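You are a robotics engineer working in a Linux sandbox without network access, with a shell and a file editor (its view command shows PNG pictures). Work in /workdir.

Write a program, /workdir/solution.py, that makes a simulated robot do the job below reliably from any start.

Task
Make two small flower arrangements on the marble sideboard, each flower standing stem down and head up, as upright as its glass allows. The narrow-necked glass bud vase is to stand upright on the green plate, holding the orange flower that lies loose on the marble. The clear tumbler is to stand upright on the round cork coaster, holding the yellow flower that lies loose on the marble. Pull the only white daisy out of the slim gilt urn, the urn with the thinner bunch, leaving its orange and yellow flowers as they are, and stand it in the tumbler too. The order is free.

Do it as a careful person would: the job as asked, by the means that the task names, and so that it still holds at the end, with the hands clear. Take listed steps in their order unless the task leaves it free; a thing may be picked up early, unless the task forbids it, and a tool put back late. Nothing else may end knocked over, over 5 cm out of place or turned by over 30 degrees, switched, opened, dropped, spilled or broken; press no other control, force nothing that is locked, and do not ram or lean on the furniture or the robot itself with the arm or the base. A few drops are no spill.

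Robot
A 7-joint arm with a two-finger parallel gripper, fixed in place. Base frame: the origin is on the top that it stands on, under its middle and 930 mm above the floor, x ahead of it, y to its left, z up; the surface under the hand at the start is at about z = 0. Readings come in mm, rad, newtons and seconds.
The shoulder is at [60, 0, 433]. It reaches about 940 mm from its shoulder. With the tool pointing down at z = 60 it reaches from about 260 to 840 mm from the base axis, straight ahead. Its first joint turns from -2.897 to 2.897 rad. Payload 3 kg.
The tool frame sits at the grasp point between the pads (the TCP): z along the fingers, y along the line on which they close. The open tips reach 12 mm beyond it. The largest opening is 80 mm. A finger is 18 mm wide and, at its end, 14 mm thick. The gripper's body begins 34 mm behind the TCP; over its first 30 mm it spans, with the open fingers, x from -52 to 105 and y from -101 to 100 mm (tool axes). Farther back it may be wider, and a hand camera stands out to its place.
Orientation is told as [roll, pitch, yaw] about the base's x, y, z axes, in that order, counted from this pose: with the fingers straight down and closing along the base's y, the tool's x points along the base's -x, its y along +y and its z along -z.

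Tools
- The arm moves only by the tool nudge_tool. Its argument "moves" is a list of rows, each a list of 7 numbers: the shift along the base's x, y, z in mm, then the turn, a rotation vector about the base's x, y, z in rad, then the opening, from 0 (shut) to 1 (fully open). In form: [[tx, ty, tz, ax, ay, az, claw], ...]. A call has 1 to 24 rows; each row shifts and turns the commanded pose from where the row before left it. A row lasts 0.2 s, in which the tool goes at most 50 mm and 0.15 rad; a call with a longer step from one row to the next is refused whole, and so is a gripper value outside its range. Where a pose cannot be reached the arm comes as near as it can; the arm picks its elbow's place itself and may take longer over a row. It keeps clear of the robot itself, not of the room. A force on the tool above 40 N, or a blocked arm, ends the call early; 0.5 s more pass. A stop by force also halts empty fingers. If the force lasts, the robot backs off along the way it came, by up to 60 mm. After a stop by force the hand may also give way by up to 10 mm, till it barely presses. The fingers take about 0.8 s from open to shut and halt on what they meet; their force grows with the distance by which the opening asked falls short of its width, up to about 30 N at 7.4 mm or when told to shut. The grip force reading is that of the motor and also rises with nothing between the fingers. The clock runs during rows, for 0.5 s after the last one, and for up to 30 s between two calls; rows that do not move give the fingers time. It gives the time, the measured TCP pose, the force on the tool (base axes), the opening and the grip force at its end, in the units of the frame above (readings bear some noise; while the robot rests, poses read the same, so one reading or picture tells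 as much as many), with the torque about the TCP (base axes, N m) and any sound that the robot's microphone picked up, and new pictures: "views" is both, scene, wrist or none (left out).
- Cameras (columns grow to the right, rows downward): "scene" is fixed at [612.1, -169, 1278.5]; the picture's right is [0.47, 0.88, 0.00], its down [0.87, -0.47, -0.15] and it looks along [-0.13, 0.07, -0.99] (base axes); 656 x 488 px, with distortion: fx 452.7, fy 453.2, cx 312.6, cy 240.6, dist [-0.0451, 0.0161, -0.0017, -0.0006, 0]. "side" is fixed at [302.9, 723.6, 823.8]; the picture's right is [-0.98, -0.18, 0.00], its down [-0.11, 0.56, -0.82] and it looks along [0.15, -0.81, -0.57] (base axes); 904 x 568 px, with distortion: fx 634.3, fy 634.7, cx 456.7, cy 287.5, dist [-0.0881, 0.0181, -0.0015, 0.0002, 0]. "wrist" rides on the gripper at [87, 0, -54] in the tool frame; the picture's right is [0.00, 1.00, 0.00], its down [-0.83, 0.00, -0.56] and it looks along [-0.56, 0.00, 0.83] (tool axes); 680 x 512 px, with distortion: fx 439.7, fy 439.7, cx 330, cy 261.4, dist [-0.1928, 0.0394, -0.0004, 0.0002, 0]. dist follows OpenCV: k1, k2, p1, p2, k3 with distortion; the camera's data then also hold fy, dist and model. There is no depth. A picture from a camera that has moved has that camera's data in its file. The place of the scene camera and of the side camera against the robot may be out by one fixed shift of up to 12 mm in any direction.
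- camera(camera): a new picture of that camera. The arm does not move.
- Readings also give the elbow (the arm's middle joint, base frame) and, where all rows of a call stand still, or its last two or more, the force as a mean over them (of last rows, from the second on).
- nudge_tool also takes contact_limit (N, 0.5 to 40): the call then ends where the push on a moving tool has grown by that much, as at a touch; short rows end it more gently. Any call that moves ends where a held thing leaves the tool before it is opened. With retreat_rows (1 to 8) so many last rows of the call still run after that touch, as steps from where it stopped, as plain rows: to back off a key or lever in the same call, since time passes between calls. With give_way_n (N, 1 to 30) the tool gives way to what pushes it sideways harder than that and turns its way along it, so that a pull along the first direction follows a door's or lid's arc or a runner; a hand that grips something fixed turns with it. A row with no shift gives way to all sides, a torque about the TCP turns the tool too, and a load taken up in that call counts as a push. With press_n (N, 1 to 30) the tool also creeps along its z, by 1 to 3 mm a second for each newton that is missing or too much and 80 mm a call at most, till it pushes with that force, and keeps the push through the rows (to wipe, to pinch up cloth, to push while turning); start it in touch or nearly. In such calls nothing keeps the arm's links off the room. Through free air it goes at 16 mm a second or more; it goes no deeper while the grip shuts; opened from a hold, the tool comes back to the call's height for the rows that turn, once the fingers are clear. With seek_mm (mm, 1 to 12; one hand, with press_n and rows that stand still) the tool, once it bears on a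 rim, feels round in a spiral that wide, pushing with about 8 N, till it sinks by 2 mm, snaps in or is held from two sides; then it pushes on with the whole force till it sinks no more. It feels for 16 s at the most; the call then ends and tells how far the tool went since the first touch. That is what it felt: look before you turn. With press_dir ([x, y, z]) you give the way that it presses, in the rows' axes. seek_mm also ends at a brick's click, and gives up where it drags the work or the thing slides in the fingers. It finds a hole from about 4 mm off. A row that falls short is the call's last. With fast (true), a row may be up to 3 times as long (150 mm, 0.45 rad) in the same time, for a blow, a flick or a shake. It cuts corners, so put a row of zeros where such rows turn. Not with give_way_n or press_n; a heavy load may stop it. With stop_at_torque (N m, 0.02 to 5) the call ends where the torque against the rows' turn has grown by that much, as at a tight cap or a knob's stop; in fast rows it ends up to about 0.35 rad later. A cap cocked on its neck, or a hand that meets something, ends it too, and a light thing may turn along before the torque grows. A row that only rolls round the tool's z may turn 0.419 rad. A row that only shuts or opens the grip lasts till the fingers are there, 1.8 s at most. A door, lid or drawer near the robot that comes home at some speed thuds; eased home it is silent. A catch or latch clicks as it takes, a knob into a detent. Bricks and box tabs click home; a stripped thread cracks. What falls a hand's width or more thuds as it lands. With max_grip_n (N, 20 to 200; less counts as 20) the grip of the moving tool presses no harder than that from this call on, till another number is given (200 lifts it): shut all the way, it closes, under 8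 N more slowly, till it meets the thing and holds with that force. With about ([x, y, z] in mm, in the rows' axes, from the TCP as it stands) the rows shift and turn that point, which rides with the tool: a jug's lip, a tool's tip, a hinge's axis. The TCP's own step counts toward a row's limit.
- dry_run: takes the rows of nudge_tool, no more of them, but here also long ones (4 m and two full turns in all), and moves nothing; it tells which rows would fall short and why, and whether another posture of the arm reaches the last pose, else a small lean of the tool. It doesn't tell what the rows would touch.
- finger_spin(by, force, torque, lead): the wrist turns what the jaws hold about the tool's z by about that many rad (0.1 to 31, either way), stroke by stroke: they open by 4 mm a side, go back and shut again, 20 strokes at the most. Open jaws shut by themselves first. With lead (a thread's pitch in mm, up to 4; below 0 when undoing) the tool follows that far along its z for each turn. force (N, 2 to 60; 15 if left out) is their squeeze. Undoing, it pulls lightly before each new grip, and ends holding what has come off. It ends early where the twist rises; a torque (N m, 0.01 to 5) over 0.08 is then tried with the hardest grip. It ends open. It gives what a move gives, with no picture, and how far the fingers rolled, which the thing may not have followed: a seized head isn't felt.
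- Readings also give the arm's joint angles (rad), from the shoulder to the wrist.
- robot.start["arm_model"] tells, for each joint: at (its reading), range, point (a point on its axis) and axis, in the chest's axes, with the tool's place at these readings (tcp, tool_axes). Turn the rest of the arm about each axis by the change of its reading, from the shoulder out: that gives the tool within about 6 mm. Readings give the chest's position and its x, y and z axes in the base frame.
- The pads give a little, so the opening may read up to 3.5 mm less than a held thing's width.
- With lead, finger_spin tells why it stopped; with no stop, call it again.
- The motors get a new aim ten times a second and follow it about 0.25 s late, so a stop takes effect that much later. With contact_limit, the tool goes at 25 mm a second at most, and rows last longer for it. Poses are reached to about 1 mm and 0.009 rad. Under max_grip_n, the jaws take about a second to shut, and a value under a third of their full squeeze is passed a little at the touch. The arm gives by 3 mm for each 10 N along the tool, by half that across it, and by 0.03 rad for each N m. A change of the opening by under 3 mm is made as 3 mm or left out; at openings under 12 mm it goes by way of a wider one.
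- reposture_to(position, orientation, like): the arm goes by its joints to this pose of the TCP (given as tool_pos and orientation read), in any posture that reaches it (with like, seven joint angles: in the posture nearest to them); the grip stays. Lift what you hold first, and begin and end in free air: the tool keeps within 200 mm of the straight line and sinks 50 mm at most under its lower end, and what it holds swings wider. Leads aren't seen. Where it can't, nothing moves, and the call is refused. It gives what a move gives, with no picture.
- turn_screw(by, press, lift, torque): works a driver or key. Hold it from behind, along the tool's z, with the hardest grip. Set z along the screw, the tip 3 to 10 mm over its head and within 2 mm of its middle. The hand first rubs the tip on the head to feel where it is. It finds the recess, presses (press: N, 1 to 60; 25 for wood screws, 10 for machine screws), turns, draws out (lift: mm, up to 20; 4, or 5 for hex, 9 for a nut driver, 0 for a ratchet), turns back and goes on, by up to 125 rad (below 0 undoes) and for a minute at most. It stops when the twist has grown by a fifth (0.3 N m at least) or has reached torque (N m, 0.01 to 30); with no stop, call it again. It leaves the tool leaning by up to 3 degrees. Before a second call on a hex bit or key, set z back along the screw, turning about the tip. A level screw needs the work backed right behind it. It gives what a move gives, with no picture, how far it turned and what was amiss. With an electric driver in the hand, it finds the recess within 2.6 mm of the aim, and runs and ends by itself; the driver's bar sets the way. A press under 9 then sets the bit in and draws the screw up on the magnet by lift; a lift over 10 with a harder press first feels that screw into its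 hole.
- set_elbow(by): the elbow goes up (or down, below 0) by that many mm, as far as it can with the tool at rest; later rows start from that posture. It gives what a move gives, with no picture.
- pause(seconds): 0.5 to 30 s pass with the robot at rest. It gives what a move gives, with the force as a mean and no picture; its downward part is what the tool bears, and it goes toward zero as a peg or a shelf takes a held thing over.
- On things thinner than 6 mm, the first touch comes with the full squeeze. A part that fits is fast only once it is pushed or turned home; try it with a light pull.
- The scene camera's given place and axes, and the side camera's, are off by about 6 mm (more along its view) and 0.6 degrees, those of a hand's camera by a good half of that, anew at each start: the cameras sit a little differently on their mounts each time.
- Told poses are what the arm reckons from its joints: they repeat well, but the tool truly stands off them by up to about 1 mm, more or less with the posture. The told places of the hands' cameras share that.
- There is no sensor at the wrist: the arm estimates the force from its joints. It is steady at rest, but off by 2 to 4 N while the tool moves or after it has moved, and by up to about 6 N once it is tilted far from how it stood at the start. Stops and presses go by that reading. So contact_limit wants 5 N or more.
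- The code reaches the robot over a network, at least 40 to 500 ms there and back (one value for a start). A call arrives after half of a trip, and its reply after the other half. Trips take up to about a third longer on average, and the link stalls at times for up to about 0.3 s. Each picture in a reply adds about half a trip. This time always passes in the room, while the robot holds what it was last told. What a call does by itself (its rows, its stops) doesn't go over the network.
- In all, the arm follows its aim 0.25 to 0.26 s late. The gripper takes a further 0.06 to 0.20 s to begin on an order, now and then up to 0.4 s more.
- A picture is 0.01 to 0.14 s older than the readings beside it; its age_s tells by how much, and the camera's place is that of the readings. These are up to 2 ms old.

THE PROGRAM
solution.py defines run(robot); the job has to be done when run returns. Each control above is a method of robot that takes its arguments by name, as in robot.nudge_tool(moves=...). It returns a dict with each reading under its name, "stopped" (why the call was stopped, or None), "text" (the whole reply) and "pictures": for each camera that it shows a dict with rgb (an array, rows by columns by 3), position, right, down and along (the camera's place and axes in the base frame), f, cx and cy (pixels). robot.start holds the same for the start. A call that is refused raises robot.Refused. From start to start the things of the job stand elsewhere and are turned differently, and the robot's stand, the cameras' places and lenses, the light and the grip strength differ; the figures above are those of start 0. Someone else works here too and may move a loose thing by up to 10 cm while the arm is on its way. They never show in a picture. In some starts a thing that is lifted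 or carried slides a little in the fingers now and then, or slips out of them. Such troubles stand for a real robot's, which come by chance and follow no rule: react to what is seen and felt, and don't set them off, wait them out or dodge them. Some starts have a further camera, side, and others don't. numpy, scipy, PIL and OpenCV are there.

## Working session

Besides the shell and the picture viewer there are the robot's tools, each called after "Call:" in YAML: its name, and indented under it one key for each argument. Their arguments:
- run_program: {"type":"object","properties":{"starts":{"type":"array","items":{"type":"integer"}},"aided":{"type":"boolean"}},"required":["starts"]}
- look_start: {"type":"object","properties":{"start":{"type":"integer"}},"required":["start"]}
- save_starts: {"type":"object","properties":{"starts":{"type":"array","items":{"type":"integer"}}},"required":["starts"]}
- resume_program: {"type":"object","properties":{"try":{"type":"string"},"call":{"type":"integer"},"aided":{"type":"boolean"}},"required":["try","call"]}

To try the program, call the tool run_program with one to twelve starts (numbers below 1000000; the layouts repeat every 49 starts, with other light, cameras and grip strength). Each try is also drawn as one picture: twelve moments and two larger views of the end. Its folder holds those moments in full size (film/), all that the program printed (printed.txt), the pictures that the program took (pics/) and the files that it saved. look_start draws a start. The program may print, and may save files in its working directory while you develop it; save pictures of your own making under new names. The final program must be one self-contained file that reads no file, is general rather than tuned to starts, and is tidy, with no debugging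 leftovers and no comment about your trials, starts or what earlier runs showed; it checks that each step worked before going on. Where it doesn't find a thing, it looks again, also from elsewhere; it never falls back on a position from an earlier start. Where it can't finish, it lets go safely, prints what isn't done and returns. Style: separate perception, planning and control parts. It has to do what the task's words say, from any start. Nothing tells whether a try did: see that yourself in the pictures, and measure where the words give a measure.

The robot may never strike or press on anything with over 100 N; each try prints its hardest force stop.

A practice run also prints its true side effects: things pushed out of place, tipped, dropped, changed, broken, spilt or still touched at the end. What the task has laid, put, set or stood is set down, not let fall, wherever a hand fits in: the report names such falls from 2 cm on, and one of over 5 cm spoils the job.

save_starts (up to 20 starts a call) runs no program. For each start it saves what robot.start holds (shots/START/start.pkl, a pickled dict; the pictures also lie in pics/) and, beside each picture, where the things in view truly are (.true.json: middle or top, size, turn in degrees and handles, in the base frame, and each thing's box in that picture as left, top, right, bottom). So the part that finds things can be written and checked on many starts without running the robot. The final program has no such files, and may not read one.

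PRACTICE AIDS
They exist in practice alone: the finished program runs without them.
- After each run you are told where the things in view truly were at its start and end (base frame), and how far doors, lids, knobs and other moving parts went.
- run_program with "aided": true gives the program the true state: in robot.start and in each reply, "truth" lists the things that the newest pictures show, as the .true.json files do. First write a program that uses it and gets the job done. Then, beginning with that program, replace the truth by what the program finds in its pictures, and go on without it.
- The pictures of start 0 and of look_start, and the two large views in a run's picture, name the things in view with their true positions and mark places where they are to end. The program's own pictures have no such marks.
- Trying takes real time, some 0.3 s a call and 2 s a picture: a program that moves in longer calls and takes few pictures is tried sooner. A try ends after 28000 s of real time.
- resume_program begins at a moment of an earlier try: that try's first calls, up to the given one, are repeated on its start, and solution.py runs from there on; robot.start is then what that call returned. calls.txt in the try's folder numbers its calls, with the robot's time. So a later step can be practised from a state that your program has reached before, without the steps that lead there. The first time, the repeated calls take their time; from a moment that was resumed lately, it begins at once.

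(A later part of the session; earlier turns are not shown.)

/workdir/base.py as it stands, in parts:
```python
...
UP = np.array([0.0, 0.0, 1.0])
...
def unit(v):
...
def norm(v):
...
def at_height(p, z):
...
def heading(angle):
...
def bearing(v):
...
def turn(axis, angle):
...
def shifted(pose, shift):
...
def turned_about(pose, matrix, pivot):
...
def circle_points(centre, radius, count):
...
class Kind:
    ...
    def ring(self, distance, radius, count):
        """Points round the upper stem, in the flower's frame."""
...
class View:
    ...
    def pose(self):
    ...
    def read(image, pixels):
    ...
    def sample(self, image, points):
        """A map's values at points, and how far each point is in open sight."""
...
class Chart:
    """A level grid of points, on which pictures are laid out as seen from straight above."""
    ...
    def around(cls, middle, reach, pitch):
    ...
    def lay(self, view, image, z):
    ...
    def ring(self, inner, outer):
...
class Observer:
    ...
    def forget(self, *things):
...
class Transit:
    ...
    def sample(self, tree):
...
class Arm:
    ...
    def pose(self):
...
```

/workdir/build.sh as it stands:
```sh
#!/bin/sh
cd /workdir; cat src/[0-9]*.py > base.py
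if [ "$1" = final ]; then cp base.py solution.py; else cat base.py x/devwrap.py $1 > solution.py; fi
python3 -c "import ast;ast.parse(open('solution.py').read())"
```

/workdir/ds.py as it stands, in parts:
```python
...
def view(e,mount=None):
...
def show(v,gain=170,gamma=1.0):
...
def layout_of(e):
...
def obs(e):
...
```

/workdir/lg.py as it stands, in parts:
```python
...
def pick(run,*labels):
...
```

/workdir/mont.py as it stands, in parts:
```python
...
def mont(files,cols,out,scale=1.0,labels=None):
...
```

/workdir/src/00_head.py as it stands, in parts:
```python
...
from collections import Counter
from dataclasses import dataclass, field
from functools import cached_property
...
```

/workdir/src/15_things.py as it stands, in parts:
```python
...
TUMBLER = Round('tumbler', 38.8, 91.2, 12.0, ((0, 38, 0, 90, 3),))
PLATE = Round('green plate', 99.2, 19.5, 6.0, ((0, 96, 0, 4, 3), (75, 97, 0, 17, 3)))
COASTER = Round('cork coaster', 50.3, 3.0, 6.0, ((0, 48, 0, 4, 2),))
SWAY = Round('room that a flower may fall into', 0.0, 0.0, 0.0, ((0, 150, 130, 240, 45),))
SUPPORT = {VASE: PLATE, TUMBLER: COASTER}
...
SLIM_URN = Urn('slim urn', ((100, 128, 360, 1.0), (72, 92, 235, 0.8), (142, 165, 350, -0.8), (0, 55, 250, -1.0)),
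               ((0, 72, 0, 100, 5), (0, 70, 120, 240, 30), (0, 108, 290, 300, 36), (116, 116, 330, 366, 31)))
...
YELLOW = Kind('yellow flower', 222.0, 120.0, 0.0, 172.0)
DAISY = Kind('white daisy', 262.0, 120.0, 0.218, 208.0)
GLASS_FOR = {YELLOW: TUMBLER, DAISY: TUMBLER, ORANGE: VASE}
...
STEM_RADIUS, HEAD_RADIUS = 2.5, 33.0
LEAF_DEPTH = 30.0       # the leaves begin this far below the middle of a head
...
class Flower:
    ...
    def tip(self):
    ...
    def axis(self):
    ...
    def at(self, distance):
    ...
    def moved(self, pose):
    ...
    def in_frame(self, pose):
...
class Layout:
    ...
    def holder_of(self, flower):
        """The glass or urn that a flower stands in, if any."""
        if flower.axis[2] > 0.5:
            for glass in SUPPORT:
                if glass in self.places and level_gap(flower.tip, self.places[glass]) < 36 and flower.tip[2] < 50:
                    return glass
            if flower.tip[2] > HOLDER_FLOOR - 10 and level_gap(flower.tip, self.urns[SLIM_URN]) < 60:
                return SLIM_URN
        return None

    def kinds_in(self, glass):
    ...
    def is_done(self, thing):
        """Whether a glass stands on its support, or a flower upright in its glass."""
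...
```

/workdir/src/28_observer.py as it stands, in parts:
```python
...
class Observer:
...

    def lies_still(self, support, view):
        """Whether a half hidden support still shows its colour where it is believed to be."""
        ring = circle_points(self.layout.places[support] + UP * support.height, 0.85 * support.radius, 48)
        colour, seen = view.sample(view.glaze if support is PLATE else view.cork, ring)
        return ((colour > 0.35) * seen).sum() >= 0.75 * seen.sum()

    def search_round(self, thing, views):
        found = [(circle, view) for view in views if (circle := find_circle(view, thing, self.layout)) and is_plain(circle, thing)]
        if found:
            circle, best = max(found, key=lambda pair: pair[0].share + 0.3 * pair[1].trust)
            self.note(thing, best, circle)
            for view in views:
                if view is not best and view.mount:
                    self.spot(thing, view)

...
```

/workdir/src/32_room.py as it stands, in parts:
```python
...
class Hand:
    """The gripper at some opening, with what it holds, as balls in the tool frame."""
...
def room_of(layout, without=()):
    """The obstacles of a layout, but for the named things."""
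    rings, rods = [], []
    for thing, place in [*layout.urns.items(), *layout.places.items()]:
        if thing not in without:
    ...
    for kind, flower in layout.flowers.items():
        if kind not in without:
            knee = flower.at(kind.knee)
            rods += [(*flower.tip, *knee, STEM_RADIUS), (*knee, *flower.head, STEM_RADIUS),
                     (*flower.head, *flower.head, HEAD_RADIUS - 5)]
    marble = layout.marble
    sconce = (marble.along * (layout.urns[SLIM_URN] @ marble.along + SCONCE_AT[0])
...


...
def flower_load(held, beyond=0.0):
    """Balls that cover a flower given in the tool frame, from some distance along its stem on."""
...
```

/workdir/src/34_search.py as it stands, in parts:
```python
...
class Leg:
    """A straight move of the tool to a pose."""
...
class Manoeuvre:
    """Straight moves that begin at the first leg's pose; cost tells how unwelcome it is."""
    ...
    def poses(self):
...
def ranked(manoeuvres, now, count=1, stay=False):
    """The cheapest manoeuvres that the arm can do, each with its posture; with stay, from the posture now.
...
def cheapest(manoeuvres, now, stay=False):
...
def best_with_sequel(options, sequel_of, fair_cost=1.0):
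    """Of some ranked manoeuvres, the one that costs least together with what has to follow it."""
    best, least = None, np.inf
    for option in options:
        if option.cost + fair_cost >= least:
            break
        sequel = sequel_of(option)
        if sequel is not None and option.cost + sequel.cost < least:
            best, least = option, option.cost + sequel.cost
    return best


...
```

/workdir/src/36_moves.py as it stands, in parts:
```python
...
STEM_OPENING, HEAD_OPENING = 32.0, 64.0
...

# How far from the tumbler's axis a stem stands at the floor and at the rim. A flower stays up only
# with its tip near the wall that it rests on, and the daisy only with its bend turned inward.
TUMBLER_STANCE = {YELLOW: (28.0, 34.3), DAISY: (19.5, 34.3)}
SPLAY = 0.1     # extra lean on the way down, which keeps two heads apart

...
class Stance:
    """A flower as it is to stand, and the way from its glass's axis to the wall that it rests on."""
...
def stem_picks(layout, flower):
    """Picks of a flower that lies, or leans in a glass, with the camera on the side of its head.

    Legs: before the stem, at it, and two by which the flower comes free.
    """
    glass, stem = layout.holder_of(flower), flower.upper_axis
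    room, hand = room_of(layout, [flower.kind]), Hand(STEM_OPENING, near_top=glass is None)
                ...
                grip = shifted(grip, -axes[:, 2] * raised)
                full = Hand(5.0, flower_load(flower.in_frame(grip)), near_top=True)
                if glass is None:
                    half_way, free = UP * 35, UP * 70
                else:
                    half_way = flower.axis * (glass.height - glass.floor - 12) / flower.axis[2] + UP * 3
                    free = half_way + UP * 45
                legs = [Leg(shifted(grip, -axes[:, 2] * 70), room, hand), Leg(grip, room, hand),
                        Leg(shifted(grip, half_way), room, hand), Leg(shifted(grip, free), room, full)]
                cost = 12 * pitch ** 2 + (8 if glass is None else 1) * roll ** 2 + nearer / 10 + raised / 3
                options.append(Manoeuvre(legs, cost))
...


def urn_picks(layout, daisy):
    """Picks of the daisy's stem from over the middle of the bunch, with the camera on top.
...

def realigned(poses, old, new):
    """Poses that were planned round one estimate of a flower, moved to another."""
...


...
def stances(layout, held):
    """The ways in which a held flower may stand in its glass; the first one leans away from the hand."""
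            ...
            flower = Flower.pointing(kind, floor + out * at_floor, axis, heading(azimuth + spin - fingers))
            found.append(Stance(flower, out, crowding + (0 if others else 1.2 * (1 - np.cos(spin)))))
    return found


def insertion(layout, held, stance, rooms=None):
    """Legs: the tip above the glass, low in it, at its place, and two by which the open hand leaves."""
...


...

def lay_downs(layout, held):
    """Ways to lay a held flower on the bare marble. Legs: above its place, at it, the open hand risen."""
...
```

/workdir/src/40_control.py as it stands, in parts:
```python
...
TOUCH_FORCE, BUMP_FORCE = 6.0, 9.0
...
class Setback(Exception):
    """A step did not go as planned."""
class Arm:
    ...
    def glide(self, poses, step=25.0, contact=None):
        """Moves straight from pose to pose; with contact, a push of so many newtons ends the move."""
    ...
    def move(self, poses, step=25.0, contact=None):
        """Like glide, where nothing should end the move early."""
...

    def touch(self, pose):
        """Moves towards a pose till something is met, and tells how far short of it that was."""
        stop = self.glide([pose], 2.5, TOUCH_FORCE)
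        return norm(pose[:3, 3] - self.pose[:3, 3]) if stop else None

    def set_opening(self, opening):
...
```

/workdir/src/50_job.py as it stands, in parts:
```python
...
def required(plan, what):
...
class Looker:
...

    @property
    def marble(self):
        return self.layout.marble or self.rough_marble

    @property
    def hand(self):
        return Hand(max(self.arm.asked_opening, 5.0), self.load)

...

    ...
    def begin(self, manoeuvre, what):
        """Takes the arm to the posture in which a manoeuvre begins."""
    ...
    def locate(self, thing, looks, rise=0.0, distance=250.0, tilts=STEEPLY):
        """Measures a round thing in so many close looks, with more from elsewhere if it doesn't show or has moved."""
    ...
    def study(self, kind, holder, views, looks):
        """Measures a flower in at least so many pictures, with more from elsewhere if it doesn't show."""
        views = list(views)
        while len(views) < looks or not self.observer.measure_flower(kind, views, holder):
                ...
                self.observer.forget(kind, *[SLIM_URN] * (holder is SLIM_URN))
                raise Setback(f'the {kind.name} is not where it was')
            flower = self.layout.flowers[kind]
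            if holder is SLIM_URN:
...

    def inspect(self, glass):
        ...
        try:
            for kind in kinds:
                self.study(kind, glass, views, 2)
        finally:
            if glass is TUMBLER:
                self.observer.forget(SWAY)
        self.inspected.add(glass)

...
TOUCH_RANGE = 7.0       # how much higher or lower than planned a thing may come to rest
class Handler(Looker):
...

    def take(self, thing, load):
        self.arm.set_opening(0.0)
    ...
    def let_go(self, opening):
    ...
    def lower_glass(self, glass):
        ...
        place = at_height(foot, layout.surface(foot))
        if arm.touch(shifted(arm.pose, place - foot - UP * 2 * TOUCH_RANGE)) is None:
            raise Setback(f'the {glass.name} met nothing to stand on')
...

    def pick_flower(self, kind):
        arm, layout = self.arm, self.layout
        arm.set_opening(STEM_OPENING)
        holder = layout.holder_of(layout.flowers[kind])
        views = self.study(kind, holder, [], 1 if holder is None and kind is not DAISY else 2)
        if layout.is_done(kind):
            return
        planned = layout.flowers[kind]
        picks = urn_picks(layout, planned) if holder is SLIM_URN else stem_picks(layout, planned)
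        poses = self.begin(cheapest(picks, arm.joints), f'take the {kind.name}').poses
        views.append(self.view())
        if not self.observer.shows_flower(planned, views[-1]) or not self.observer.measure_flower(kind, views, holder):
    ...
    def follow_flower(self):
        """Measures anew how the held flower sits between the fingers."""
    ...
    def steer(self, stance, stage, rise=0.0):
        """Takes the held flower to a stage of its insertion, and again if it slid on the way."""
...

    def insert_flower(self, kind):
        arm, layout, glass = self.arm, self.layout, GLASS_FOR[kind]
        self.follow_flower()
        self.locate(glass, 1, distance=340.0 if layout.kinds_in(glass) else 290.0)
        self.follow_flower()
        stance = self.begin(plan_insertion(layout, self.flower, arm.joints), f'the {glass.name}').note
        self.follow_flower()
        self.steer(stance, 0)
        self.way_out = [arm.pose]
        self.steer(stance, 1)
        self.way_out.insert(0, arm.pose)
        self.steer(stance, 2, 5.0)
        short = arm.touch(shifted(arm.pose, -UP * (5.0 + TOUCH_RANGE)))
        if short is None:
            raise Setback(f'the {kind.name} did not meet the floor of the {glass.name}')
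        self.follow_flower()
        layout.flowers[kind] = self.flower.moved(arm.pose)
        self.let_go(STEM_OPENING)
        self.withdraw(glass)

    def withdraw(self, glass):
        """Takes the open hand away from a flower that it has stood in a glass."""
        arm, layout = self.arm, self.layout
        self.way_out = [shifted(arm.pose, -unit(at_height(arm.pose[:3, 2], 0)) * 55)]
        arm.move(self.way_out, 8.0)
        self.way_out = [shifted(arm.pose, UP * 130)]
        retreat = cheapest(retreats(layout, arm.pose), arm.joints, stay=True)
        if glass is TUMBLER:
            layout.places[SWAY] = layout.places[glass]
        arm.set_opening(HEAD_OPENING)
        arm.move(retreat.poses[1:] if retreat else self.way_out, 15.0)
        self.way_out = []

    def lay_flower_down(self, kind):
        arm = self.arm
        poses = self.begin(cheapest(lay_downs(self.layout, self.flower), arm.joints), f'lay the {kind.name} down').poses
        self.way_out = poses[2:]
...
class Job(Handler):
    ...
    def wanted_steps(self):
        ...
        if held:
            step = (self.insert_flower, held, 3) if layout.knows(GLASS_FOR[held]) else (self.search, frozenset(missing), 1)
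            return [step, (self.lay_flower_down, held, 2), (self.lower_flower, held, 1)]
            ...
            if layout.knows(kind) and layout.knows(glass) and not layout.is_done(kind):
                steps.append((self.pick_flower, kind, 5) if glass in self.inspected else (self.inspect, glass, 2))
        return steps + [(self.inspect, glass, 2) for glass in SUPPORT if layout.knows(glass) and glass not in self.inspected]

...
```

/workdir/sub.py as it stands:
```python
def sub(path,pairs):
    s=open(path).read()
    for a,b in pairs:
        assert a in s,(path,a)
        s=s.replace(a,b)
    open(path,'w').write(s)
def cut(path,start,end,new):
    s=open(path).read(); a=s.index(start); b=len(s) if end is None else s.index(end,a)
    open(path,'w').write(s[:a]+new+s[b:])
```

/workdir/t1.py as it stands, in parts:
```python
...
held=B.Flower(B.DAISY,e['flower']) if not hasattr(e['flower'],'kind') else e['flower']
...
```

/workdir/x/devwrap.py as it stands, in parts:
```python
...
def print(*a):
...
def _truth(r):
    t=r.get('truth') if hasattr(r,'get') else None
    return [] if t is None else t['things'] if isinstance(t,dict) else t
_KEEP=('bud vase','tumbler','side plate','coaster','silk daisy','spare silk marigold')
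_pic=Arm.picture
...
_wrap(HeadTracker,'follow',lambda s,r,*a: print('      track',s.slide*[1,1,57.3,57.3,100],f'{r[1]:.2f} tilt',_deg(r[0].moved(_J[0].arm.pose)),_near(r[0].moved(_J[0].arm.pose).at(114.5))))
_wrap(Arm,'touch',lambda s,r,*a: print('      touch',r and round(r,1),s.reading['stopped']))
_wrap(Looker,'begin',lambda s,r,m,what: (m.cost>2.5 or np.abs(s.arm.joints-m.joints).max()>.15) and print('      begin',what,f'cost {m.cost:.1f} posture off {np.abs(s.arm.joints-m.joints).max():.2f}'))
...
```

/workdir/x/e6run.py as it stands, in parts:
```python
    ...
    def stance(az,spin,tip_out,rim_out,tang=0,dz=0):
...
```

```bash
cd /workdir && cat src/00_head.py && python - <<'E'
from sub import *
sub('src/32_room.py',[("""            knee = flower.at(kind.knee)
            rods += [(*flower.tip, *knee, STEM_RADIUS), (*knee, *flower.head, STEM_RADIUS),
                     (*flower.head, *flower.head, HEAD_RADIUS - 5)]
""","""            stands = layout.holder_of(flower) in SUPPORT
            low, knee, leaves, head = flower.at([TUMBLER.height * stands, kind.knee, kind.length - LEAF_DEPTH + 8, kind.length])
            rods += [(*low, *knee, STEM_RADIUS), (*knee, *head, STEM_RADIUS), (*leaves, *head, 14.0),
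                     (*head, *head, HEAD_RADIUS + (3 if stands else -5))]
""")])
sub('src/34_search.py',[("""    \"\"\"Of some ranked manoeuvres, the one that costs least together with what has to follow it.\"\"\"
    best, least = None, np.inf
    for option in options:
        if option.cost + fair_cost >= least:
            break
        sequel = sequel_of(option)
        if sequel is not None and option.cost + sequel.cost < least:
            best, least = option, option.cost + sequel.cost
    return best
""","""    \"\"\"Of some ranked manoeuvres, the one that costs least together with what has to follow it, at that cost.\"\"\"
    best, least = None, np.inf
    for option in options:
        if option.cost + fair_cost >= least:
            break
        sequel = sequel_of(option)
        if sequel is not None and option.cost + sequel.cost < least:
            least = option.cost + sequel.cost
            best = replace(option, cost=least)
    return best
""")])
sub('src/00_head.py',[("import dataclass, field","import dataclass, field, replace")])
sub('src/36_moves.py',[("""# How far from the tumbler's axis a stem stands at the floor and at the rim. A flower stays up only
# with its tip near the wall that it rests on, and the daisy only with its bend turned inward.
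TUMBLER_STANCE = {YELLOW: (28.0, 34.3), DAISY: (19.5, 34.3)}
""","""# How far from the tumbler's axis a stem stands at the floor and at the rim. A flower stays up only if it is
# let go resting on the rim, with its tip near the same wall, and the daisy only with its bend turned inward.
TUMBLER_STANCE = {YELLOW: (31.5, 36.8), DAISY: (22.5, 36.3)}
MOST_RIGHTING_COST = 14.0
"""),
("""    Legs: before the stem, at it, and two by which the flower comes free.
    \"\"\"
    glass, stem""","""    Legs: before the stem, at it, and two by which the flower comes free of the marble or of the glass's floor.
    \"\"\"
    glass, stem"""),
("""                full = Hand(5.0, flower_load(flower.in_frame(grip)), near_top=True)
                if glass is None:
                    half_way, free = UP * 35, UP * 70
                else:
                    half_way = flower.axis * (glass.height - glass.floor - 12) / flower.axis[2] + UP * 3
                    free = half_way + UP * 45
                legs = [Leg(shifted(grip, -axes[:, 2] * 70), room, hand), Leg(grip, room, hand),
                        Leg(shifted(grip, half_way), room, hand), Leg(shifted(grip, free), room, full)]
""","""                full = Hand(5.0, flower_load(flower.in_frame(grip), flower.kind.knee * bool(glass)), near_top=True)
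                lift = flower.axis * 25 + UP * 8 if glass else UP * 70
                legs = [Leg(shifted(grip, -axes[:, 2] * 70), room, hand), Leg(grip, room, hand),
                        Leg(shifted(grip, lift / 2), room, hand), Leg(shifted(grip, lift), room, full)]
"""),
("""            found.append(Stance(flower, out, crowding + (0 if others else 1.2 * (1 - np.cos(spin)))))
""","""            found.append(Stance(flower, out, crowding + np.sin(spin) ** 2 + (0 if others else 1.2 * (1 - np.cos(spin)))))
"""),
])
cut('src/36_moves.py','def insertion(layout','def lay_downs','''def insertion(layout, held, stance, rooms=None, start=None):
    """Legs: the tip above the glass (or a start within it), low in it, at its place, and the open hand drawn off."""
    kind, glass, flower, out = held.kind, GLASS_FOR[held.kind], stance.flower, stance.out
    room, open_room = rooms or insertion_rooms(layout, kind)
    down = flower.frame @ np.linalg.inv(held.frame)
    rim = flower.at(glass.height - glass.floor)
    low = shifted(turned_about(down, turn(np.cross(UP, out), SPLAY), rim), UP * 14 - out * 8)
    above = shifted(low, UP * (glass.height - glass.floor + 10)) if start is None else start
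    full, upper = Hand(5.0, flower_load(held), True), Hand(5.0, flower_load(held, kind.hold))
    legs = [Leg(above, open_room, full), Leg(low, open_room, full), Leg(down, room, upper),
            Leg(drawn_off(down), room, Hand(STEM_OPENING))]
    return Manoeuvre(legs, stance.cost, stance)


def insertion_rooms(layout, kind):
    return room_of(layout, [kind]), room_of(layout, [kind, GLASS_FOR[kind], PLATE, COASTER])


def drawn_off(pose):
    return shifted(pose, -unit(at_height(pose[:3, 2], 0)) * 55)


def retreats(room, pose):
    """Ways to draw back on the level, out from under a flower that might sink after the hand, and then to rise."""
    hand, options = Hand(HEAD_OPENING), []
    for aside in (0.0, 0.35, -0.35, 0.7, -0.7):
        for length in (150.0, 110.0, 70.0, 20.0):
            away = shifted(pose, heading(bearing(-pose[:3, 2]) + aside) * length)
            legs = [Leg(pose, room, Hand(STEM_OPENING)), Leg(away, room, hand), Leg(shifted(away, UP * 130), room, hand)]
            options.append(Manoeuvre(legs, 2 * aside ** 2 + (150 - length) / 50))
    return options


def plan_insertion(layout, held, now, start=None):
    """The best way to stand a held flower in its glass and to get away; with a start, from there."""
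    rooms = insertion_rooms(layout, held.kind)
    options = [insertion(layout, held, stance, rooms, start) for stance in stances(layout, held)]
    return best_with_sequel(ranked(options, now, 5, stay=start is not None),
                            lambda option: cheapest(retreats(rooms[0], option.poses[-1]), option.last_joints, stay=True), 0.3)


def plan_righting(layout, flower, now):
    """The pick from which a flower that leans in the tumbler can best be stood up, unless that is too tight."""
    def stand(pick):
        return plan_insertion(layout, flower.in_frame(pick.poses[1]), pick.last_joints, pick.poses[-1])
    plan = best_with_sequel(ranked(stem_picks(layout, flower), now, 24), stand)
    return plan if plan and plan.cost < MOST_RIGHTING_COST else None


''')
E
grep -n "def at\b" -A3 src/15_things.py; ./build.sh; python t1.py | tail -25
```

```text
"""Makes two small flower arrangements on a marble sideboard.

The parts, in order: geometry, the things and their sizes, perception (pictures
to places), planning (places to motions), control (motions to robot calls) and
the job itself, which looks, acts and checks step by step.
"""

import copy
import heapq
from collections import Counter
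from dataclasses import dataclass, field
from functools import cached_property

import cv2
import numpy as np
from scipy import ndimage, optimize
from scipy.spatial.transform import Rotation


98:    def at(self, distance):
99-        return to_base(self.frame, self.kind.points(distance))
100-
101-    def moved(self, pose):
yellow flower [ 685.1 -204.2   18. ] [ 27.4 -55.6  78.4] [ 745.9 -327.7  192.1]
0 6.7 [32, 19, 28, -15] 0.47 0 
15 5.1 [33, 24, 40, -12] 0.47 0 
30 3.8 [39, 29, 46, -1] 0.47 0 
45 2.6 [41, 33, 58, 27] 0.47 6 [inf 0.1 1.6 inf]
60 1.7 [42, 37, 86, 73] 1.2 16 [0. 0. 0. 0.]
75 1.0 [43, 39, 96, 61] 1.65 21 [0. 0. 0. 0.]
90 0.4 [44, 41, 97, 64] 1.94 26 [0. 0. 0. 0.]
105 0.1 [45, 43, 107, 88] 2.14 36 [0. 0. 0. 0.]
120 0.0 [45, 43, 106, 95] 2.26 99 [0. 0. 0. 0.]
135 0.1 [45, 43, 104, 78] 2.3 35 [0.2 0.  1.3 0. ]
150 0.4 [45, 42, 98, 51] 2.28 14 [inf  0. inf  0.]
165 0.9 [44, 41, 76, 26] 2.3 28 [inf 0.1 2.6 0. ]
180 1.6 [43, 38, 68, 14] 2.3 63 [inf 1.5 0.  0. ]
-165 2.5 [42, 35, 67, 26] 2.22 53 [inf 0.1 0.  0. ]
-150 3.6 [40, 32, 45, 37] 2.06 27 [inf 0.1 0.  0. ]
-135 4.9 [38, 27, 26, 13] 1.82 20 [inf 1.5 0.  0. ]
-120 6.5 [29, 22, 13, -12] 1.44 16 [inf inf  0.  0.]
-105 8.2 [15, 15, 11, -29] 0.81 12 [inf inf 0.  1.4]
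-90 10.1 [13, 3, -3, -30] 0.47 0 
-75 12.3 [22, -14, -20, -18] 0.47 0 
-60 14.6 [28, -16, -22, -6] 0.47 0 
-45 12.6 [33, -1, -6, -1] 0.47 0 
-30 10.4 [34, 7, 12, 12] 0.47 0 
-15 8.5 [35, 13, 16, 10] 0.47 0 
```

```bash
cd /workdir && python - <<'E'
from sub import *
sub('src/15_things.py',[("< 36 and flower.tip[2] < 50:","< 36 and flower.tip[2] < glass.height:")])
sub('src/36_moves.py',[("def realigned(",'''def plan_flower_pick(layout, flower, now):
    picks = urn_picks if layout.holder_of(flower) is SLIM_URN else stem_picks
    return cheapest(picks(layout, flower), now)


def realigned(''')])
sub('src/40_control.py',[("""    def touch(self, pose):
        \"\"\"Moves towards a pose till something is met, and tells how far short of it that was.\"\"\"
        stop = self.glide([pose], 2.5, TOUCH_FORCE)
        return norm(pose[:3, 3] - self.pose[:3, 3]) if stop else None
""","""    def touch(self, pose, step=2.5):
        \"\"\"Moves towards a pose, and tells whether something was met on the way.\"\"\"
        return bool(self.glide([pose], step, TOUCH_FORCE))
""")])
sub('src/50_job.py',[
("""        \"\"\"Measures a flower in at least so many pictures, with more from elsewhere if it doesn't show.\"\"\"
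""","""        \"\"\"Measures a flower in at least so many pictures, with more from elsewhere; gives none if it doesn't show.\"\"\"
"""),
("""                raise Setback(f'the {kind.name} is not where it was')
            flower =""","""                return []
            flower ="""),
("""            for kind in kinds:
                self.study(kind, glass, views, 2)
        finally:
            if glass is TUMBLER:
                self.observer.forget(SWAY)
""","""            lost = [kind.name for kind in kinds if not self.study(kind, glass, views, 2)]
        finally:
            self.observer.forget(*[SWAY] * (glass is TUMBLER))
        if lost:
            raise Setback(f'not seen in the {glass.name}: ' + ', '.join(lost))
"""),
("if arm.touch(shifted(arm.pose, place - foot - UP * 2 * TOUCH_RANGE)) is None:","if not arm.touch(shifted(arm.pose, place - foot - UP * 2 * TOUCH_RANGE)):"),
("""    def pick_flower(self, kind):
        arm, layout""","""    def pick_flower(self, kind):
        self.grip_flower(kind, plan_flower_pick)

    def right_flower(self, kind):
        self.grip_flower(kind, plan_righting)

    def grip_flower(self, kind, planner):
        arm, layout"""),
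("""        if layout.is_done(kind):
            return
        planned = layout.flowers[kind]
        picks = urn_picks(layout, planned) if holder is SLIM_URN else stem_picks(layout, planned)
        poses = self.begin(cheapest(picks, arm.joints), f'take the {kind.name}').poses
""","""        if not views:
            raise Setback(f'the {kind.name} is not where it was')
        if layout.is_done(kind):
            return
        planned = layout.flowers[kind]
        poses = self.begin(planner(layout, planned, arm.joints), f'take the {kind.name}').poses
"""),
("""    def take(self, thing, load):""","""    @property
    def dips(self):
        \"\"\"Whether the tip of a held flower is in its glass.\"\"\"
        return self.layout.holder_of(self.flower.moved(self.arm.pose)) is GLASS_FOR[self.flower.kind]

    def take(self, thing, load):"""),
("""            step = (self.insert_flower, held, 3)""","""            if self.dips:
                return [(self.insert_flower, held, 2), (self.leave_flower, held, 1)]
            step = (self.insert_flower, held, 3)"""),
("""                steps.append((self.pick_flower, kind, 5) if glass in self.inspected else (self.inspect, glass, 2))
""","""                step = (self.right_flower, kind, 3) if kind in layout.kinds_in(glass) else (self.pick_flower, kind, 5)
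                steps.append(step if glass in self.inspected else (self.inspect, glass, 2))
"""),
])
cut('src/50_job.py','    def insert_flower(','    def lay_flower_down','''    def insert_flower(self, kind):
        arm, layout, glass = self.arm, self.layout, GLASS_FOR[kind]
        self.follow_flower()
        if self.dips:
            stance = required(plan_insertion(layout, self.flower, arm.joints, arm.pose), f'stand the {kind.name} up').note
        else:
            self.locate(glass, 1, distance=340.0 if layout.kinds_in(glass) else 290.0)
            self.follow_flower()
            stance = self.begin(plan_insertion(layout, self.flower, arm.joints), f'the {glass.name}').note
            self.follow_flower()
            self.steer(stance, 0)
        self.way_out = [arm.pose]
        self.steer(stance, 1)
        self.way_out.insert(0, arm.pose)
        self.steer(stance, 2, 4.0)
        if not arm.touch(shifted(arm.pose, -UP * (4.0 + TOUCH_RANGE + 3.0)), 1.0):
            raise Setback(f'the {kind.name} did not meet the floor of the {glass.name}')
        self.follow_flower()
        self.leave_flower(kind)

    def leave_flower(self, kind):
        """Lets go of a flower in its glass, and takes the hand away."""
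        arm, layout = self.arm, self.layout
        layout.flowers[kind] = self.flower.moved(arm.pose)
        self.let_go(STEM_OPENING)
        self.way_out = [drawn_off(arm.pose)]
        arm.move(self.way_out, 8.0)
        self.way_out = []
        retreat = cheapest(retreats(room_of(layout, [kind]), arm.pose), arm.joints, stay=True)
        if GLASS_FOR[kind] is TUMBLER:
            layout.places[SWAY] = layout.places[TUMBLER]
        if retreat:
            arm.set_opening(HEAD_OPENING)
            arm.move(retreat.poses[1:], 15.0)

''')
sub('x/devwrap.py',[("print('      touch',r and round(r,1),s.reading['stopped'])","print('      touch',r,'short',round(norm(a[0][:3,3]-s.pose[:3,3]),1),s.reading['stopped'],s.reading['ft_force'])")])
E
./build.sh; cat > t2.py <<'E'
from ds import *
for r in sorted(glob.glob('runs/02[23]_start*')):
    log=lg.read(r)
    for e in log:
        if 'place_glass' in e['label'] and e['held']:
            L=layout_of(e); o=obs(e); v=view(e,o.mount); S=B.PLATE if e['held']=='bud vase' else B.COASTER
            out=[]
            for sh in [(0,0)]+[(d*np.cos(a),d*np.sin(a)) for d in (15,30,60) for a in (0,1.57,3.14,4.71)]:
                c=L.places[S]+B.UP*S.height+[*sh,0]
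                def share(radii):
                    pts=np.vstack([B.circle_points(c,x*S.radius,48) for x in radii])
                    col,seen=v.sample(v.glaze if S is B.PLATE else v.cork,pts)
                    return ((col>.35)*seen).sum(),seen.sum()
                a,b=share((.4,.6,.8)); c_,d=share((1.25,))
                out.append(f'{a:.0f}/{b:.0f},{c_:.0f}/{d:.0f}' if sh==(0,0) else '%d'%(a>=.6*b-3 and c_<=.25*d+2))
            print(r,S.name,*out)
E
python t2.py
```

```text
runs/022_start1 green plate 93/113,0/34 1 1 1 1 1 1 1 1 0 0 1 1
runs/022_start1 cork coaster 97/144,0/39 1 1 1 1 1 0 0 0 0 0 0 0
runs/022_start2 green plate 89/109,0/33 1 1 1 1 1 1 1 1 0 0 1 1
runs/022_start2 cork coaster 121/144,4/46 1 1 1 1 0 0 1 1 0 0 0 0
runs/023_start1 cork coaster 90/127,1/36 1 1 1 1 1 0 1 0 0 0 0 0
runs/023_start2 cork coaster 126/144,1/48 1 1 1 1 0 0 1 0 0 0 0 0
runs/023_start3 cork coaster 42/43,1/26 1 1 1 1 1 0 0 0 0 1 0 0
runs/023_start4 cork coaster 45/50,0/25 1 1 0 1 0 0 0 1 0 0 1 0
```

```bash
cd /workdir && grep -n "class Chart" -A45 src/20_camera.py; grep -n "def glaze" -B2 -A14 src/20_camera.py; grep -n "def sample" -A8 src/20_camera.py
```

```text
158-
159-    @cached_property
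160:    def glaze(self):
161-        hue, saturation, value = self.hsv
162-        return within(hue, 100, 140, 20) * ramp(saturation, 0.05, 0.36) * ramp(value, 0.12, 0.25)
163-
164-    @cached_property
165-    def cork(self):
166-        hue, saturation, value = self.hsv
167-        return within(hue, 22, 42, 10) * ramp(saturation, 0.05, 0.36) * ramp(saturation, 0.72, 0.6) * ramp(value, 0.25, 0.45)
168-
169-    @cached_property
170-    def petal(self):
171-        hue, saturation, value = self.hsv
172-        return within(hue, 15, 47, 4) * ramp(saturation, 0.62, 0.78) * ramp(value, 0.1, 0.25)
173-
174-    @cached_property
138:    def sample(self, image, points):
139-        """A map's values at points, and how far each point is in open sight."""
140-        pixels = self.project(points)
141-        return self.read(image, pixels), self.read(self.open, pixels)
142-
143-    def shows(self, points):
144-        return self.read(self.open, self.project(points)) > 0.99
145-
146-    @cached_property
```

```bash
cd /workdir && grep -n "class Chart" -A32 src/*.py | cut -d- -f3- ; cat > t2.py <<'E'
from ds import *
ims=[]
def score(v,S,c):
    step=S.radius/16; g=np.arange(-64,65)*step
    pts=c+np.stack(np.meshgrid(g,g,[0]),-1)[:,:,0]
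    col,seen=v.sample(v.glaze if S is B.PLATE else v.cork,pts)
    ev=(((col>.35)-.35)*seen).astype(np.float32)
    disc=(np.hypot(*np.ogrid[-16:17,-16:17])<15).astype(np.float32)
    fit=cv2.filter2D(ev,-1,disc/disc.sum(),borderType=cv2.BORDER_CONSTANT)
    return fit,ev
for r in sorted(glob.glob('runs/02[23]_start*')):
    log=lg.read(r)
    for e in log:
        if 'place_glass' in e['label'] and e['held']:
            L=layout_of(e); o=obs(e); v=view(e,o.mount); S=B.PLATE if e['held']=='bud vase' else B.COASTER
            out=[]
            for sh in [(0,0)]+[(d*np.cos(a),d*np.sin(a)) for d in (15,30,60) for a in (0,1.57,3.14,4.71)]:
                fit,ev=score(v,S,L.places[S]+B.UP*S.height+[*sh,0])
                out.append('%.2f'%(fit[32:97,32:97].max()-fit[64,64]))
                if sh==(0,0): ims+=[show(v),cv2.resize(cv2.cvtColor(((ev+.35)*255).astype(np.uint8),8),(680,512))]; out.append('(%.2f)'%fit[64,64])
            print(r,S.name,*out)
from mont import mont
mont(ims,4,'m.png',.5)
E
python t2.py
```

```text
src/22_rounds.py:5:class Chart:
    """A level grid of points, on which pictures are laid out as seen from straight above."""

    def __init__(self, corner, along, lengths, pitch):
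        first, second = (np.arange(0, length + pitch, pitch) for length in lengths)
        self.points = at_height(corner, 0) + first[:, None, None] * along + second[None, :, None] * np.cross(UP, along)
        self.pitch = pitch

    @classmethod
    def around(cls, middle, reach, pitch):
        return cls(np.asarray(middle) - reach, heading(0), (2 * reach, 2 * reach), pitch)

    @classmethod
    def over(cls, marble, pitch, margin=0.0):
        """The marble ahead of the robot, as far as the arm reaches."""
        side = marble.outward @ np.cross(UP, marble.along)
        corner = marble.outward * (marble.back - margin if side > 0 else marble.front + margin) + marble.along * (60 - margin)
        return cls(corner, marble.along, (WORK_LENGTH + 2 * margin, MARBLE_DEPTH + 2 * margin), pitch)

    def lay(self, view, image, z):
        return [layer.astype(np.float32) for layer in view.sample(image, self.points + UP * z)]

    def ring(self, inner, outer):
        reach = int(outer / self.pitch) + 1
        radii = np.hypot(*np.mgrid[-reach:reach + 1, -reach:reach + 1])
        kernel = ramp(radii, inner / self.pitch - 0.5, inner / self.pitch + 0.5) * ramp(outer / self.pitch - radii, -0.5, 0.5)
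        return (kernel / kernel.sum()).astype(np.float32)

    @staticmethod
    def gather(layer, kernel):
        """The mean of a layer's open part under a kernel, and the share that is open."""
        values, seen = layer
        total, share = (cv2.filter2D(part, -1, kernel, borderType=cv2.BORDER_CONSTANT) for part in (values * seen, seen))
runs/022_start1 green plate 0.02 (0.43) 0.06 0.07 0.03 0.02 0.14 0.15 0.10 0.08 0.27 0.28 0.24 0.20
runs/022_start1 cork coaster 0.01 (0.37) 0.06 0.12 0.10 0.06 0.18 0.24 0.23 0.12 0.47 0.50 0.49 0.31
runs/022_start2 green plate 0.02 (0.40) 0.07 0.06 0.02 0.03 0.14 0.14 0.09 0.09 0.28 0.27 0.22 0.22
runs/022_start2 cork coaster 0.01 (0.50) 0.10 0.11 0.10 0.13 0.20 0.24 0.27 0.28 0.55 0.52 0.60 0.63
runs/023_start1 cork coaster 0.01 (0.39) 0.04 0.06 0.12 0.07 0.12 0.14 0.27 0.24 0.41 0.31 0.53 0.55
runs/023_start2 cork coaster 0.01 (0.50) 0.07 0.09 0.07 0.13 0.19 0.23 0.25 0.30 0.53 0.52 0.57 0.63
runs/023_start3 cork coaster 0.02 (0.19) 0.04 0.13 0.09 0.02 0.11 0.21 0.18 0.09 0.23 0.21 0.36 0.29
runs/023_start4 cork coaster 0.06 (0.16) 0.05 0.13 0.16 0.06 0.11 0.23 0.23 0.11 0.28 0.41 0.23 0.23
```

View /workdir/m.png

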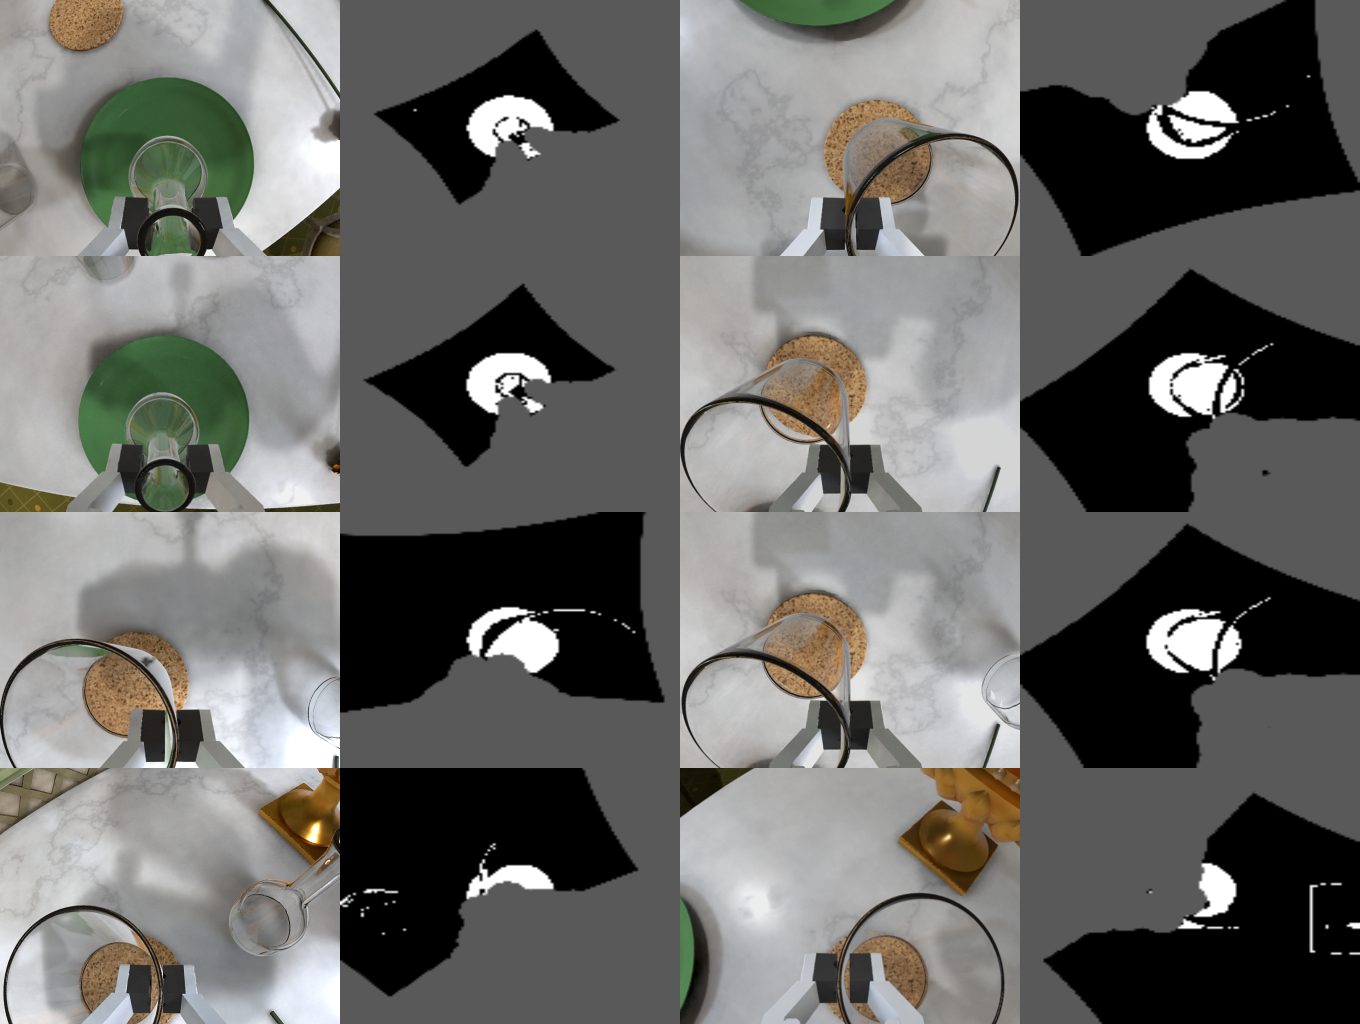

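```bash
cd /workdir && python - <<'E'
from sub import *
cut('src/28_observer.py','    def lies_still(','    def search_round','''    def lies_still(self, support, view):
        """Whether the colour of a half hidden support fits its believed place about as well as any near it."""
        chart = Chart.around(self.layout.places[support], 3 * support.radius, support.radius / 16)
        colour, seen = chart.lay(view, view.glaze if support is PLATE else view.cork, support.height)
        evidence = ((colour > 0.35) - np.float32(0.35)) * seen
        fit = cv2.filter2D(evidence, -1, chart.ring(-chart.pitch, 0.94 * support.radius), borderType=cv2.BORDER_CONSTANT)
        return fit[48, 48] > fit[16:81, 16:81].max() - 0.08

''')
E
./build.sh; cat > t2.py <<'E'
from ds import *
for r in sorted(glob.glob('runs/02[23]_start*')):
    for e in lg.read(r):
        if 'place_glass' in e['label'] and e['held']:
            o=obs(e); v=view(e,o.mount); S=B.PLATE if e['held']=='bud vase' else B.COASTER; p=o.layout.places[S]; out=[]
            for sh in [(0,0)]+[(d*np.cos(a),d*np.sin(a)) for d in (15,30,60) for a in (0,1.57,3.14,4.71)]:
                o.layout.places[S]=p+[*sh,0]; out.append(int(o.lies_still(S,v)))
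            print(r,S.name,*out)
E
python t2.py; grep -n "match white daisy None" runs/022_start[12]/dev.txt | head -20; python - <<'E'
import sys; sys.path.insert(0,'/workdir')
from ds import *
for r,t in (('runs/022_start1',557),('runs/022_start2',498)):
    for e in lg.read(r):
        if e['t']>t and e['t']<t+130: print(r[-1],e['label'],e['t'],[(x['name'][-5:],x.get('centre'),x.get('tilt')) for x in e['things'] if 'daisy' in x['name'] and x.get('centre',[0,0,999])[2]<100])
E
```

```text
runs/022_start1 green plate 1 1 1 1 1 0 0 0 0 0 0 0 0
runs/022_start1 cork coaster 1 1 0 0 1 0 0 0 0 0 0 0 0
runs/022_start2 green plate 1 1 1 1 1 0 0 0 0 0 0 0 0
runs/022_start2 cork coaster 1 0 0 0 0 0 0 0 0 0 0 0 0
runs/023_start1 cork coaster 1 1 1 0 1 0 0 0 0 0 0 0 0
runs/023_start2 cork coaster 1 1 0 1 0 0 0 0 0 0 0 0 0
runs/023_start3 cork coaster 1 1 0 0 1 0 0 0 0 0 0 0 0
runs/023_start4 cork coaster 1 1 0 0 1 0 0 0 0 0 0 0 0
runs/022_start1/dev.txt:266:      match white daisy None 2 0.92 0.00 tilt 90.0 tip [ 420.1 -351.     2.5] 
runs/022_start1/dev.txt:267:      match white daisy None 1 0.91 0.00 tilt 78.9 tip [422.6 -98.5   2.5] 
runs/022_start1/dev.txt:270:      match white daisy None 3 0.91 0.00 tilt 78.9 tip [ 420.2 -351.     2.5] 
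runs/022_start1/dev.txt:271:      match white daisy None 1 0.90 0.00 tilt 79.1 tip [435.1 -98.5   2.5] 
runs/022_start1/dev.txt:274:      match white daisy None 4 0.93 0.00 tilt 78.9 tip [ 420.2 -350.9    2.5] 
runs/022_start1/dev.txt:275:      match white daisy None 1 1.03 0.00 tilt 90.0 tip [ 420.3 -350.3    2.5] 
runs/022_start1/dev.txt:283:      match white daisy None 3 0.49 0.00 tilt 78.9 tip [432.9 -98.7   2.5] 
runs/022_start1/dev.txt:289:      match white daisy None 2 0.87 0.00 tilt 78.9 tip [ 420.4 -350.3    2.5] 
runs/022_start1/dev.txt:294:      match white daisy None 2 0.87 0.50 tilt 79.0 tip [ 420.3 -351.6    2.5] true tilt 78 off [  6.5 -26.4  24.4]
runs/022_start1/dev.txt:298:      match white daisy None 2 0.93 0.00 tilt 78.9 tip [ 420.2 -350.5    2.5] 
runs/022_start1/dev.txt:299:      match white daisy None 1 0.91 0.00 tilt 78.8 tip [422.  -97.8   2.5] 
runs/022_start1/dev.txt:302:      match white daisy None 3 0.92 0.00 tilt 78.9 tip [ 420.1 -350.7    2.5] 
runs/022_start1/dev.txt:303:      match white daisy None 1 0.91 0.00 tilt 79.0 tip [434.9 -98.1   2.5] 
runs/022_start1/dev.txt:306:      match white daisy None 4 0.92 0.00 tilt 78.9 tip [ 420.3 -350.3    2.5] 
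runs/022_start1/dev.txt:307:      match white daisy None 1 0.95 0.00 tilt 90.0 tip [ 420.4 -350.1    2.5] 
runs/022_start1/dev.txt:315:      match white daisy None 3 0.37 0.00 tilt 79.0 tip [218.  159.7   2.5] 
runs/022_start1/dev.txt:321:      match white daisy None 2 0.87 0.50 tilt 78.9 tip [ 420.4 -351.2    2.5] true tilt 78 off [  5.8 -26.1  24.6]
runs/022_start1/dev.txt:325:      match white daisy None 2 0.93 0.00 tilt 78.9 tip [ 419.8 -350.5    2.5] 
runs/022_start1/dev.txt:326:      match white daisy None 1 0.91 0.00 tilt 78.9 tip [421.8 -97.7   2.5] 
runs/022_start1/dev.txt:329:      match white daisy None 3 0.93 0.00 tilt 78.9 tip [ 419.9 -350.5    2.5] 
1 99 look<locate 562.9 [('daisy', [421.0, -213.0, 0.0], 78)]
1 100 look<locate 569.4 [('daisy', [421.0, -213.0, 0.0], 78)]
1 101 look<study 572.5 [('daisy', [421.0, -213.0, 0.0], 78)]
1 102 look<study 579.8 [('daisy', [421.0, -213.0, 0.0], 78)]
1 103 look<study 588.6 [('daisy', [421.0, -213.0, 0.0], 78)]
1 104 look<study 597.8 [('daisy', [421.0, -213.0, 0.0], 78)]
1 105 surveys<search 608.8 [('daisy', [421.0, -213.0, 0.0], 78)]
1 106 surveys<search 609.6 [('daisy', [421.0, -213.0, 0.0], 78)]
1 107 surveys<search 613.1 [('daisy', [421.0, -213.0, 0.0], 78)]
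1 108 look<surveys 616.6 [('daisy', [421.0, -213.0, 0.0], 78)]
1 109 look<surveys 623.5 [('daisy', [421.0, -213.0, 0.0], 78)]
1 110 look<surveys 630.4 [('daisy', [421.0, -213.0, 0.0], 78)]
1 111 look<surveys 636.8 [('daisy', [421.0, -213.0, 0.0], 78)]
1 112 look<study 641.5 [('daisy', [421.0, -213.0, 0.0], 78)]
1 113 look<study 647.1 [('daisy', [421.0, -213.0, 0.0], 78)]
1 114 look<study 653.0 [('daisy', [421.0, -213.0, 0.0], 78)]
1 115 look<study 659.8 [('daisy', [421.0, -213.0, 0.0], 78)]
1 116 surveys<search 668.2 [('daisy', [421.0, -213.0, 0.0], 78)]
1 117 surveys<search 669.0 [('daisy', [421.0, -213.0, 0.0], 78)]
1 118 surveys<search 671.2 [('daisy', [421.0, -213.0, 0.0], 78)]
1 119 look<surveys 674.6 [('daisy', [421.0, -213.0, 0.0], 78)]
1 120 look<surveys 682.2 [('daisy', [421.0, -213.0, 0.0], 78)]
1 121 look<study 686.7 [('daisy', [421.0, -213.0, 0.0], 78)]
2 76 look<locate 501.8 [('daisy', [438.0, -407.0, 41.0], 97)]
2 77 look<study 510.7 [('daisy', [438.0, -407.0, 41.0], 97)]
2 78 look<study 514.2 [('daisy', [438.0, -407.0, 41.0], 97)]
2 79 surveys<search 525.1 [('daisy', [438.0, -407.0, 41.0], 97)]
2 80 surveys<search 526.4 [('daisy', [438.0, -407.0, 41.0], 97)]
2 81 surveys<search 529.3 [('daisy', [438.0, -407.0, 41.0], 97)]
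2 82 look<surveys 533.5 [('daisy', [438.0, -407.0, 41.0], 97)]
2 83 look<surveys 541.2 [('daisy', [438.0, -407.0, 41.0], 97)]
2 84 look<surveys 549.1 [('daisy', [438.0, -407.0, 41.0], 97)]
2 85 look<surveys 556.1 [('daisy', [438.0, -407.0, 41.0], 97)]
2 86 look<surveys 563.6 [('daisy', [438.0, -407.0, 41.0], 97)]
2 87 look<surveys 570.5 [('daisy', [438.0, -407.0, 41.0], 97)]
2 88 look<surveys 577.0 [('daisy', [438.0, -407.0, 41.0], 97)]
2 89 look<surveys 584.7 [('daisy', [438.0, -407.0, 41.0], 97)]
2 90 look<surveys 588.8 [('daisy', [438.0, -407.0, 41.0], 97)]
2 91 look<surveys 596.9 [('daisy', [438.0, -407.0, 41.0], 97)]
2 92 look<surveys 606.1 [('daisy', [438.0, -407.0, 41.0], 97)]
2 93 look<surveys 610.9 [('daisy', [438.0, -407.0, 41.0], 97)]
2 94 surveys<search 618.0 [('daisy', [438.0, -407.0, 41.0], 97)]
2 95 surveys<search 619.3 [('daisy', [438.0, -407.0, 41.0], 97)]
2 96 surveys<search 622.0 [('daisy', [438.0, -407.0, 41.0], 97)]
2 97 look<surveys 626.3 [('daisy', [438.0, -407.0, 41.0], 97)]
```

```bash
cd /workdir && cat > t3.py <<'E'
from ds import *
from mont import mont
ims=[];lab=[]
for r,ks in (('runs/022_start1',(101,102,103,104)),('runs/022_start2',(79,81,82,83,84,85,86,87))):
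    log=lg.read(r)
    for k in ks:
        e=log[k]; v=view(e,obs(e).mount); ims.append(show(v)); lab.append(f'{r[-1]} {k}')
mont(ims,4,'m.png',.6,lab)
E
python t3.py; sed -n 146,202p src/20_camera.py
```

```text
    @cached_property
    def hsv(self):
        return cv2.split(cv2.cvtColor(blurred(self.rgb, 0.7), cv2.COLOR_RGB2HSV))

    @cached_property
    def light(self):
        return self.rgb.mean(axis=2)

    @cached_property
    def marble(self):
        _, saturation, value = self.hsv
        return ramp(saturation, 0.16, 0.09) * ramp(value, 0.3, 0.5)

    @cached_property
    def glaze(self):
        hue, saturation, value = self.hsv
        return within(hue, 100, 140, 20) * ramp(saturation, 0.05, 0.36) * ramp(value, 0.12, 0.25)

    @cached_property
    def cork(self):
        hue, saturation, value = self.hsv
        return within(hue, 22, 42, 10) * ramp(saturation, 0.05, 0.36) * ramp(saturation, 0.72, 0.6) * ramp(value, 0.25, 0.45)

    @cached_property
    def petal(self):
        hue, saturation, value = self.hsv
        return within(hue, 15, 47, 4) * ramp(saturation, 0.62, 0.78) * ramp(value, 0.1, 0.25)

    @cached_property
    def discs(self):
        """The middles of daisies, yellow spots amid white: column, row and radius in pixels."""
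        hue, saturation, value = self.hsv
        _, _, stats, middles = cv2.connectedComponentsWithStats(((self.petal > 0.5) & (hue > 33)).astype(np.uint8))
        white, found = ramp(saturation, 0.3, 0.2) * ramp(value, 0.15, 0.3), []
        for (_, _, width, height, area), middle in zip(stats[1:], middles[1:]):
            radius = max(width, height) / 2
            if area > 12 and area > 1.2 * radius ** 2:
                around = np.sort(self.read(white, middle + circle_points(np.zeros(3), 1.45 * radius + 1.5, 16)[:, :2]))
                if around[2:].mean() > 0.85:
                    found.append((*middle, radius))
        return np.array(found).reshape(-1, 3)

    def dark_lines(self, width):
        """How much darker than their surroundings the lines up to so many pixels wide are, as a share."""
        size = 2 * int(width / 2 + 2) + 1
        light = blurred(self.light, 0.6)
        return 1 - light / cv2.morphologyEx(light, cv2.MORPH_CLOSE, cv2.getStructuringElement(cv2.MORPH_ELLIPSE, (size, size)))

    def stems(self, scale):
        """Stems seen at so many mm per pixel: from near they are green, from afar just thin and dark."""
        hue, saturation, value = self.hsv
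        green = within(hue, 62, 104, 8) * ramp(saturation, 0.25, 0.45) * ramp(value, 0.6, 0.42)
        warm = ramp(hue, 58, 48) * ramp(saturation, 0.25, 0.4)
        thin = ramp(self.dark_lines(3 * STEM_RADIUS / scale), 0.15, 0.6) * (1 - warm)
        return np.maximum(green, thin).astype(np.float32)
```

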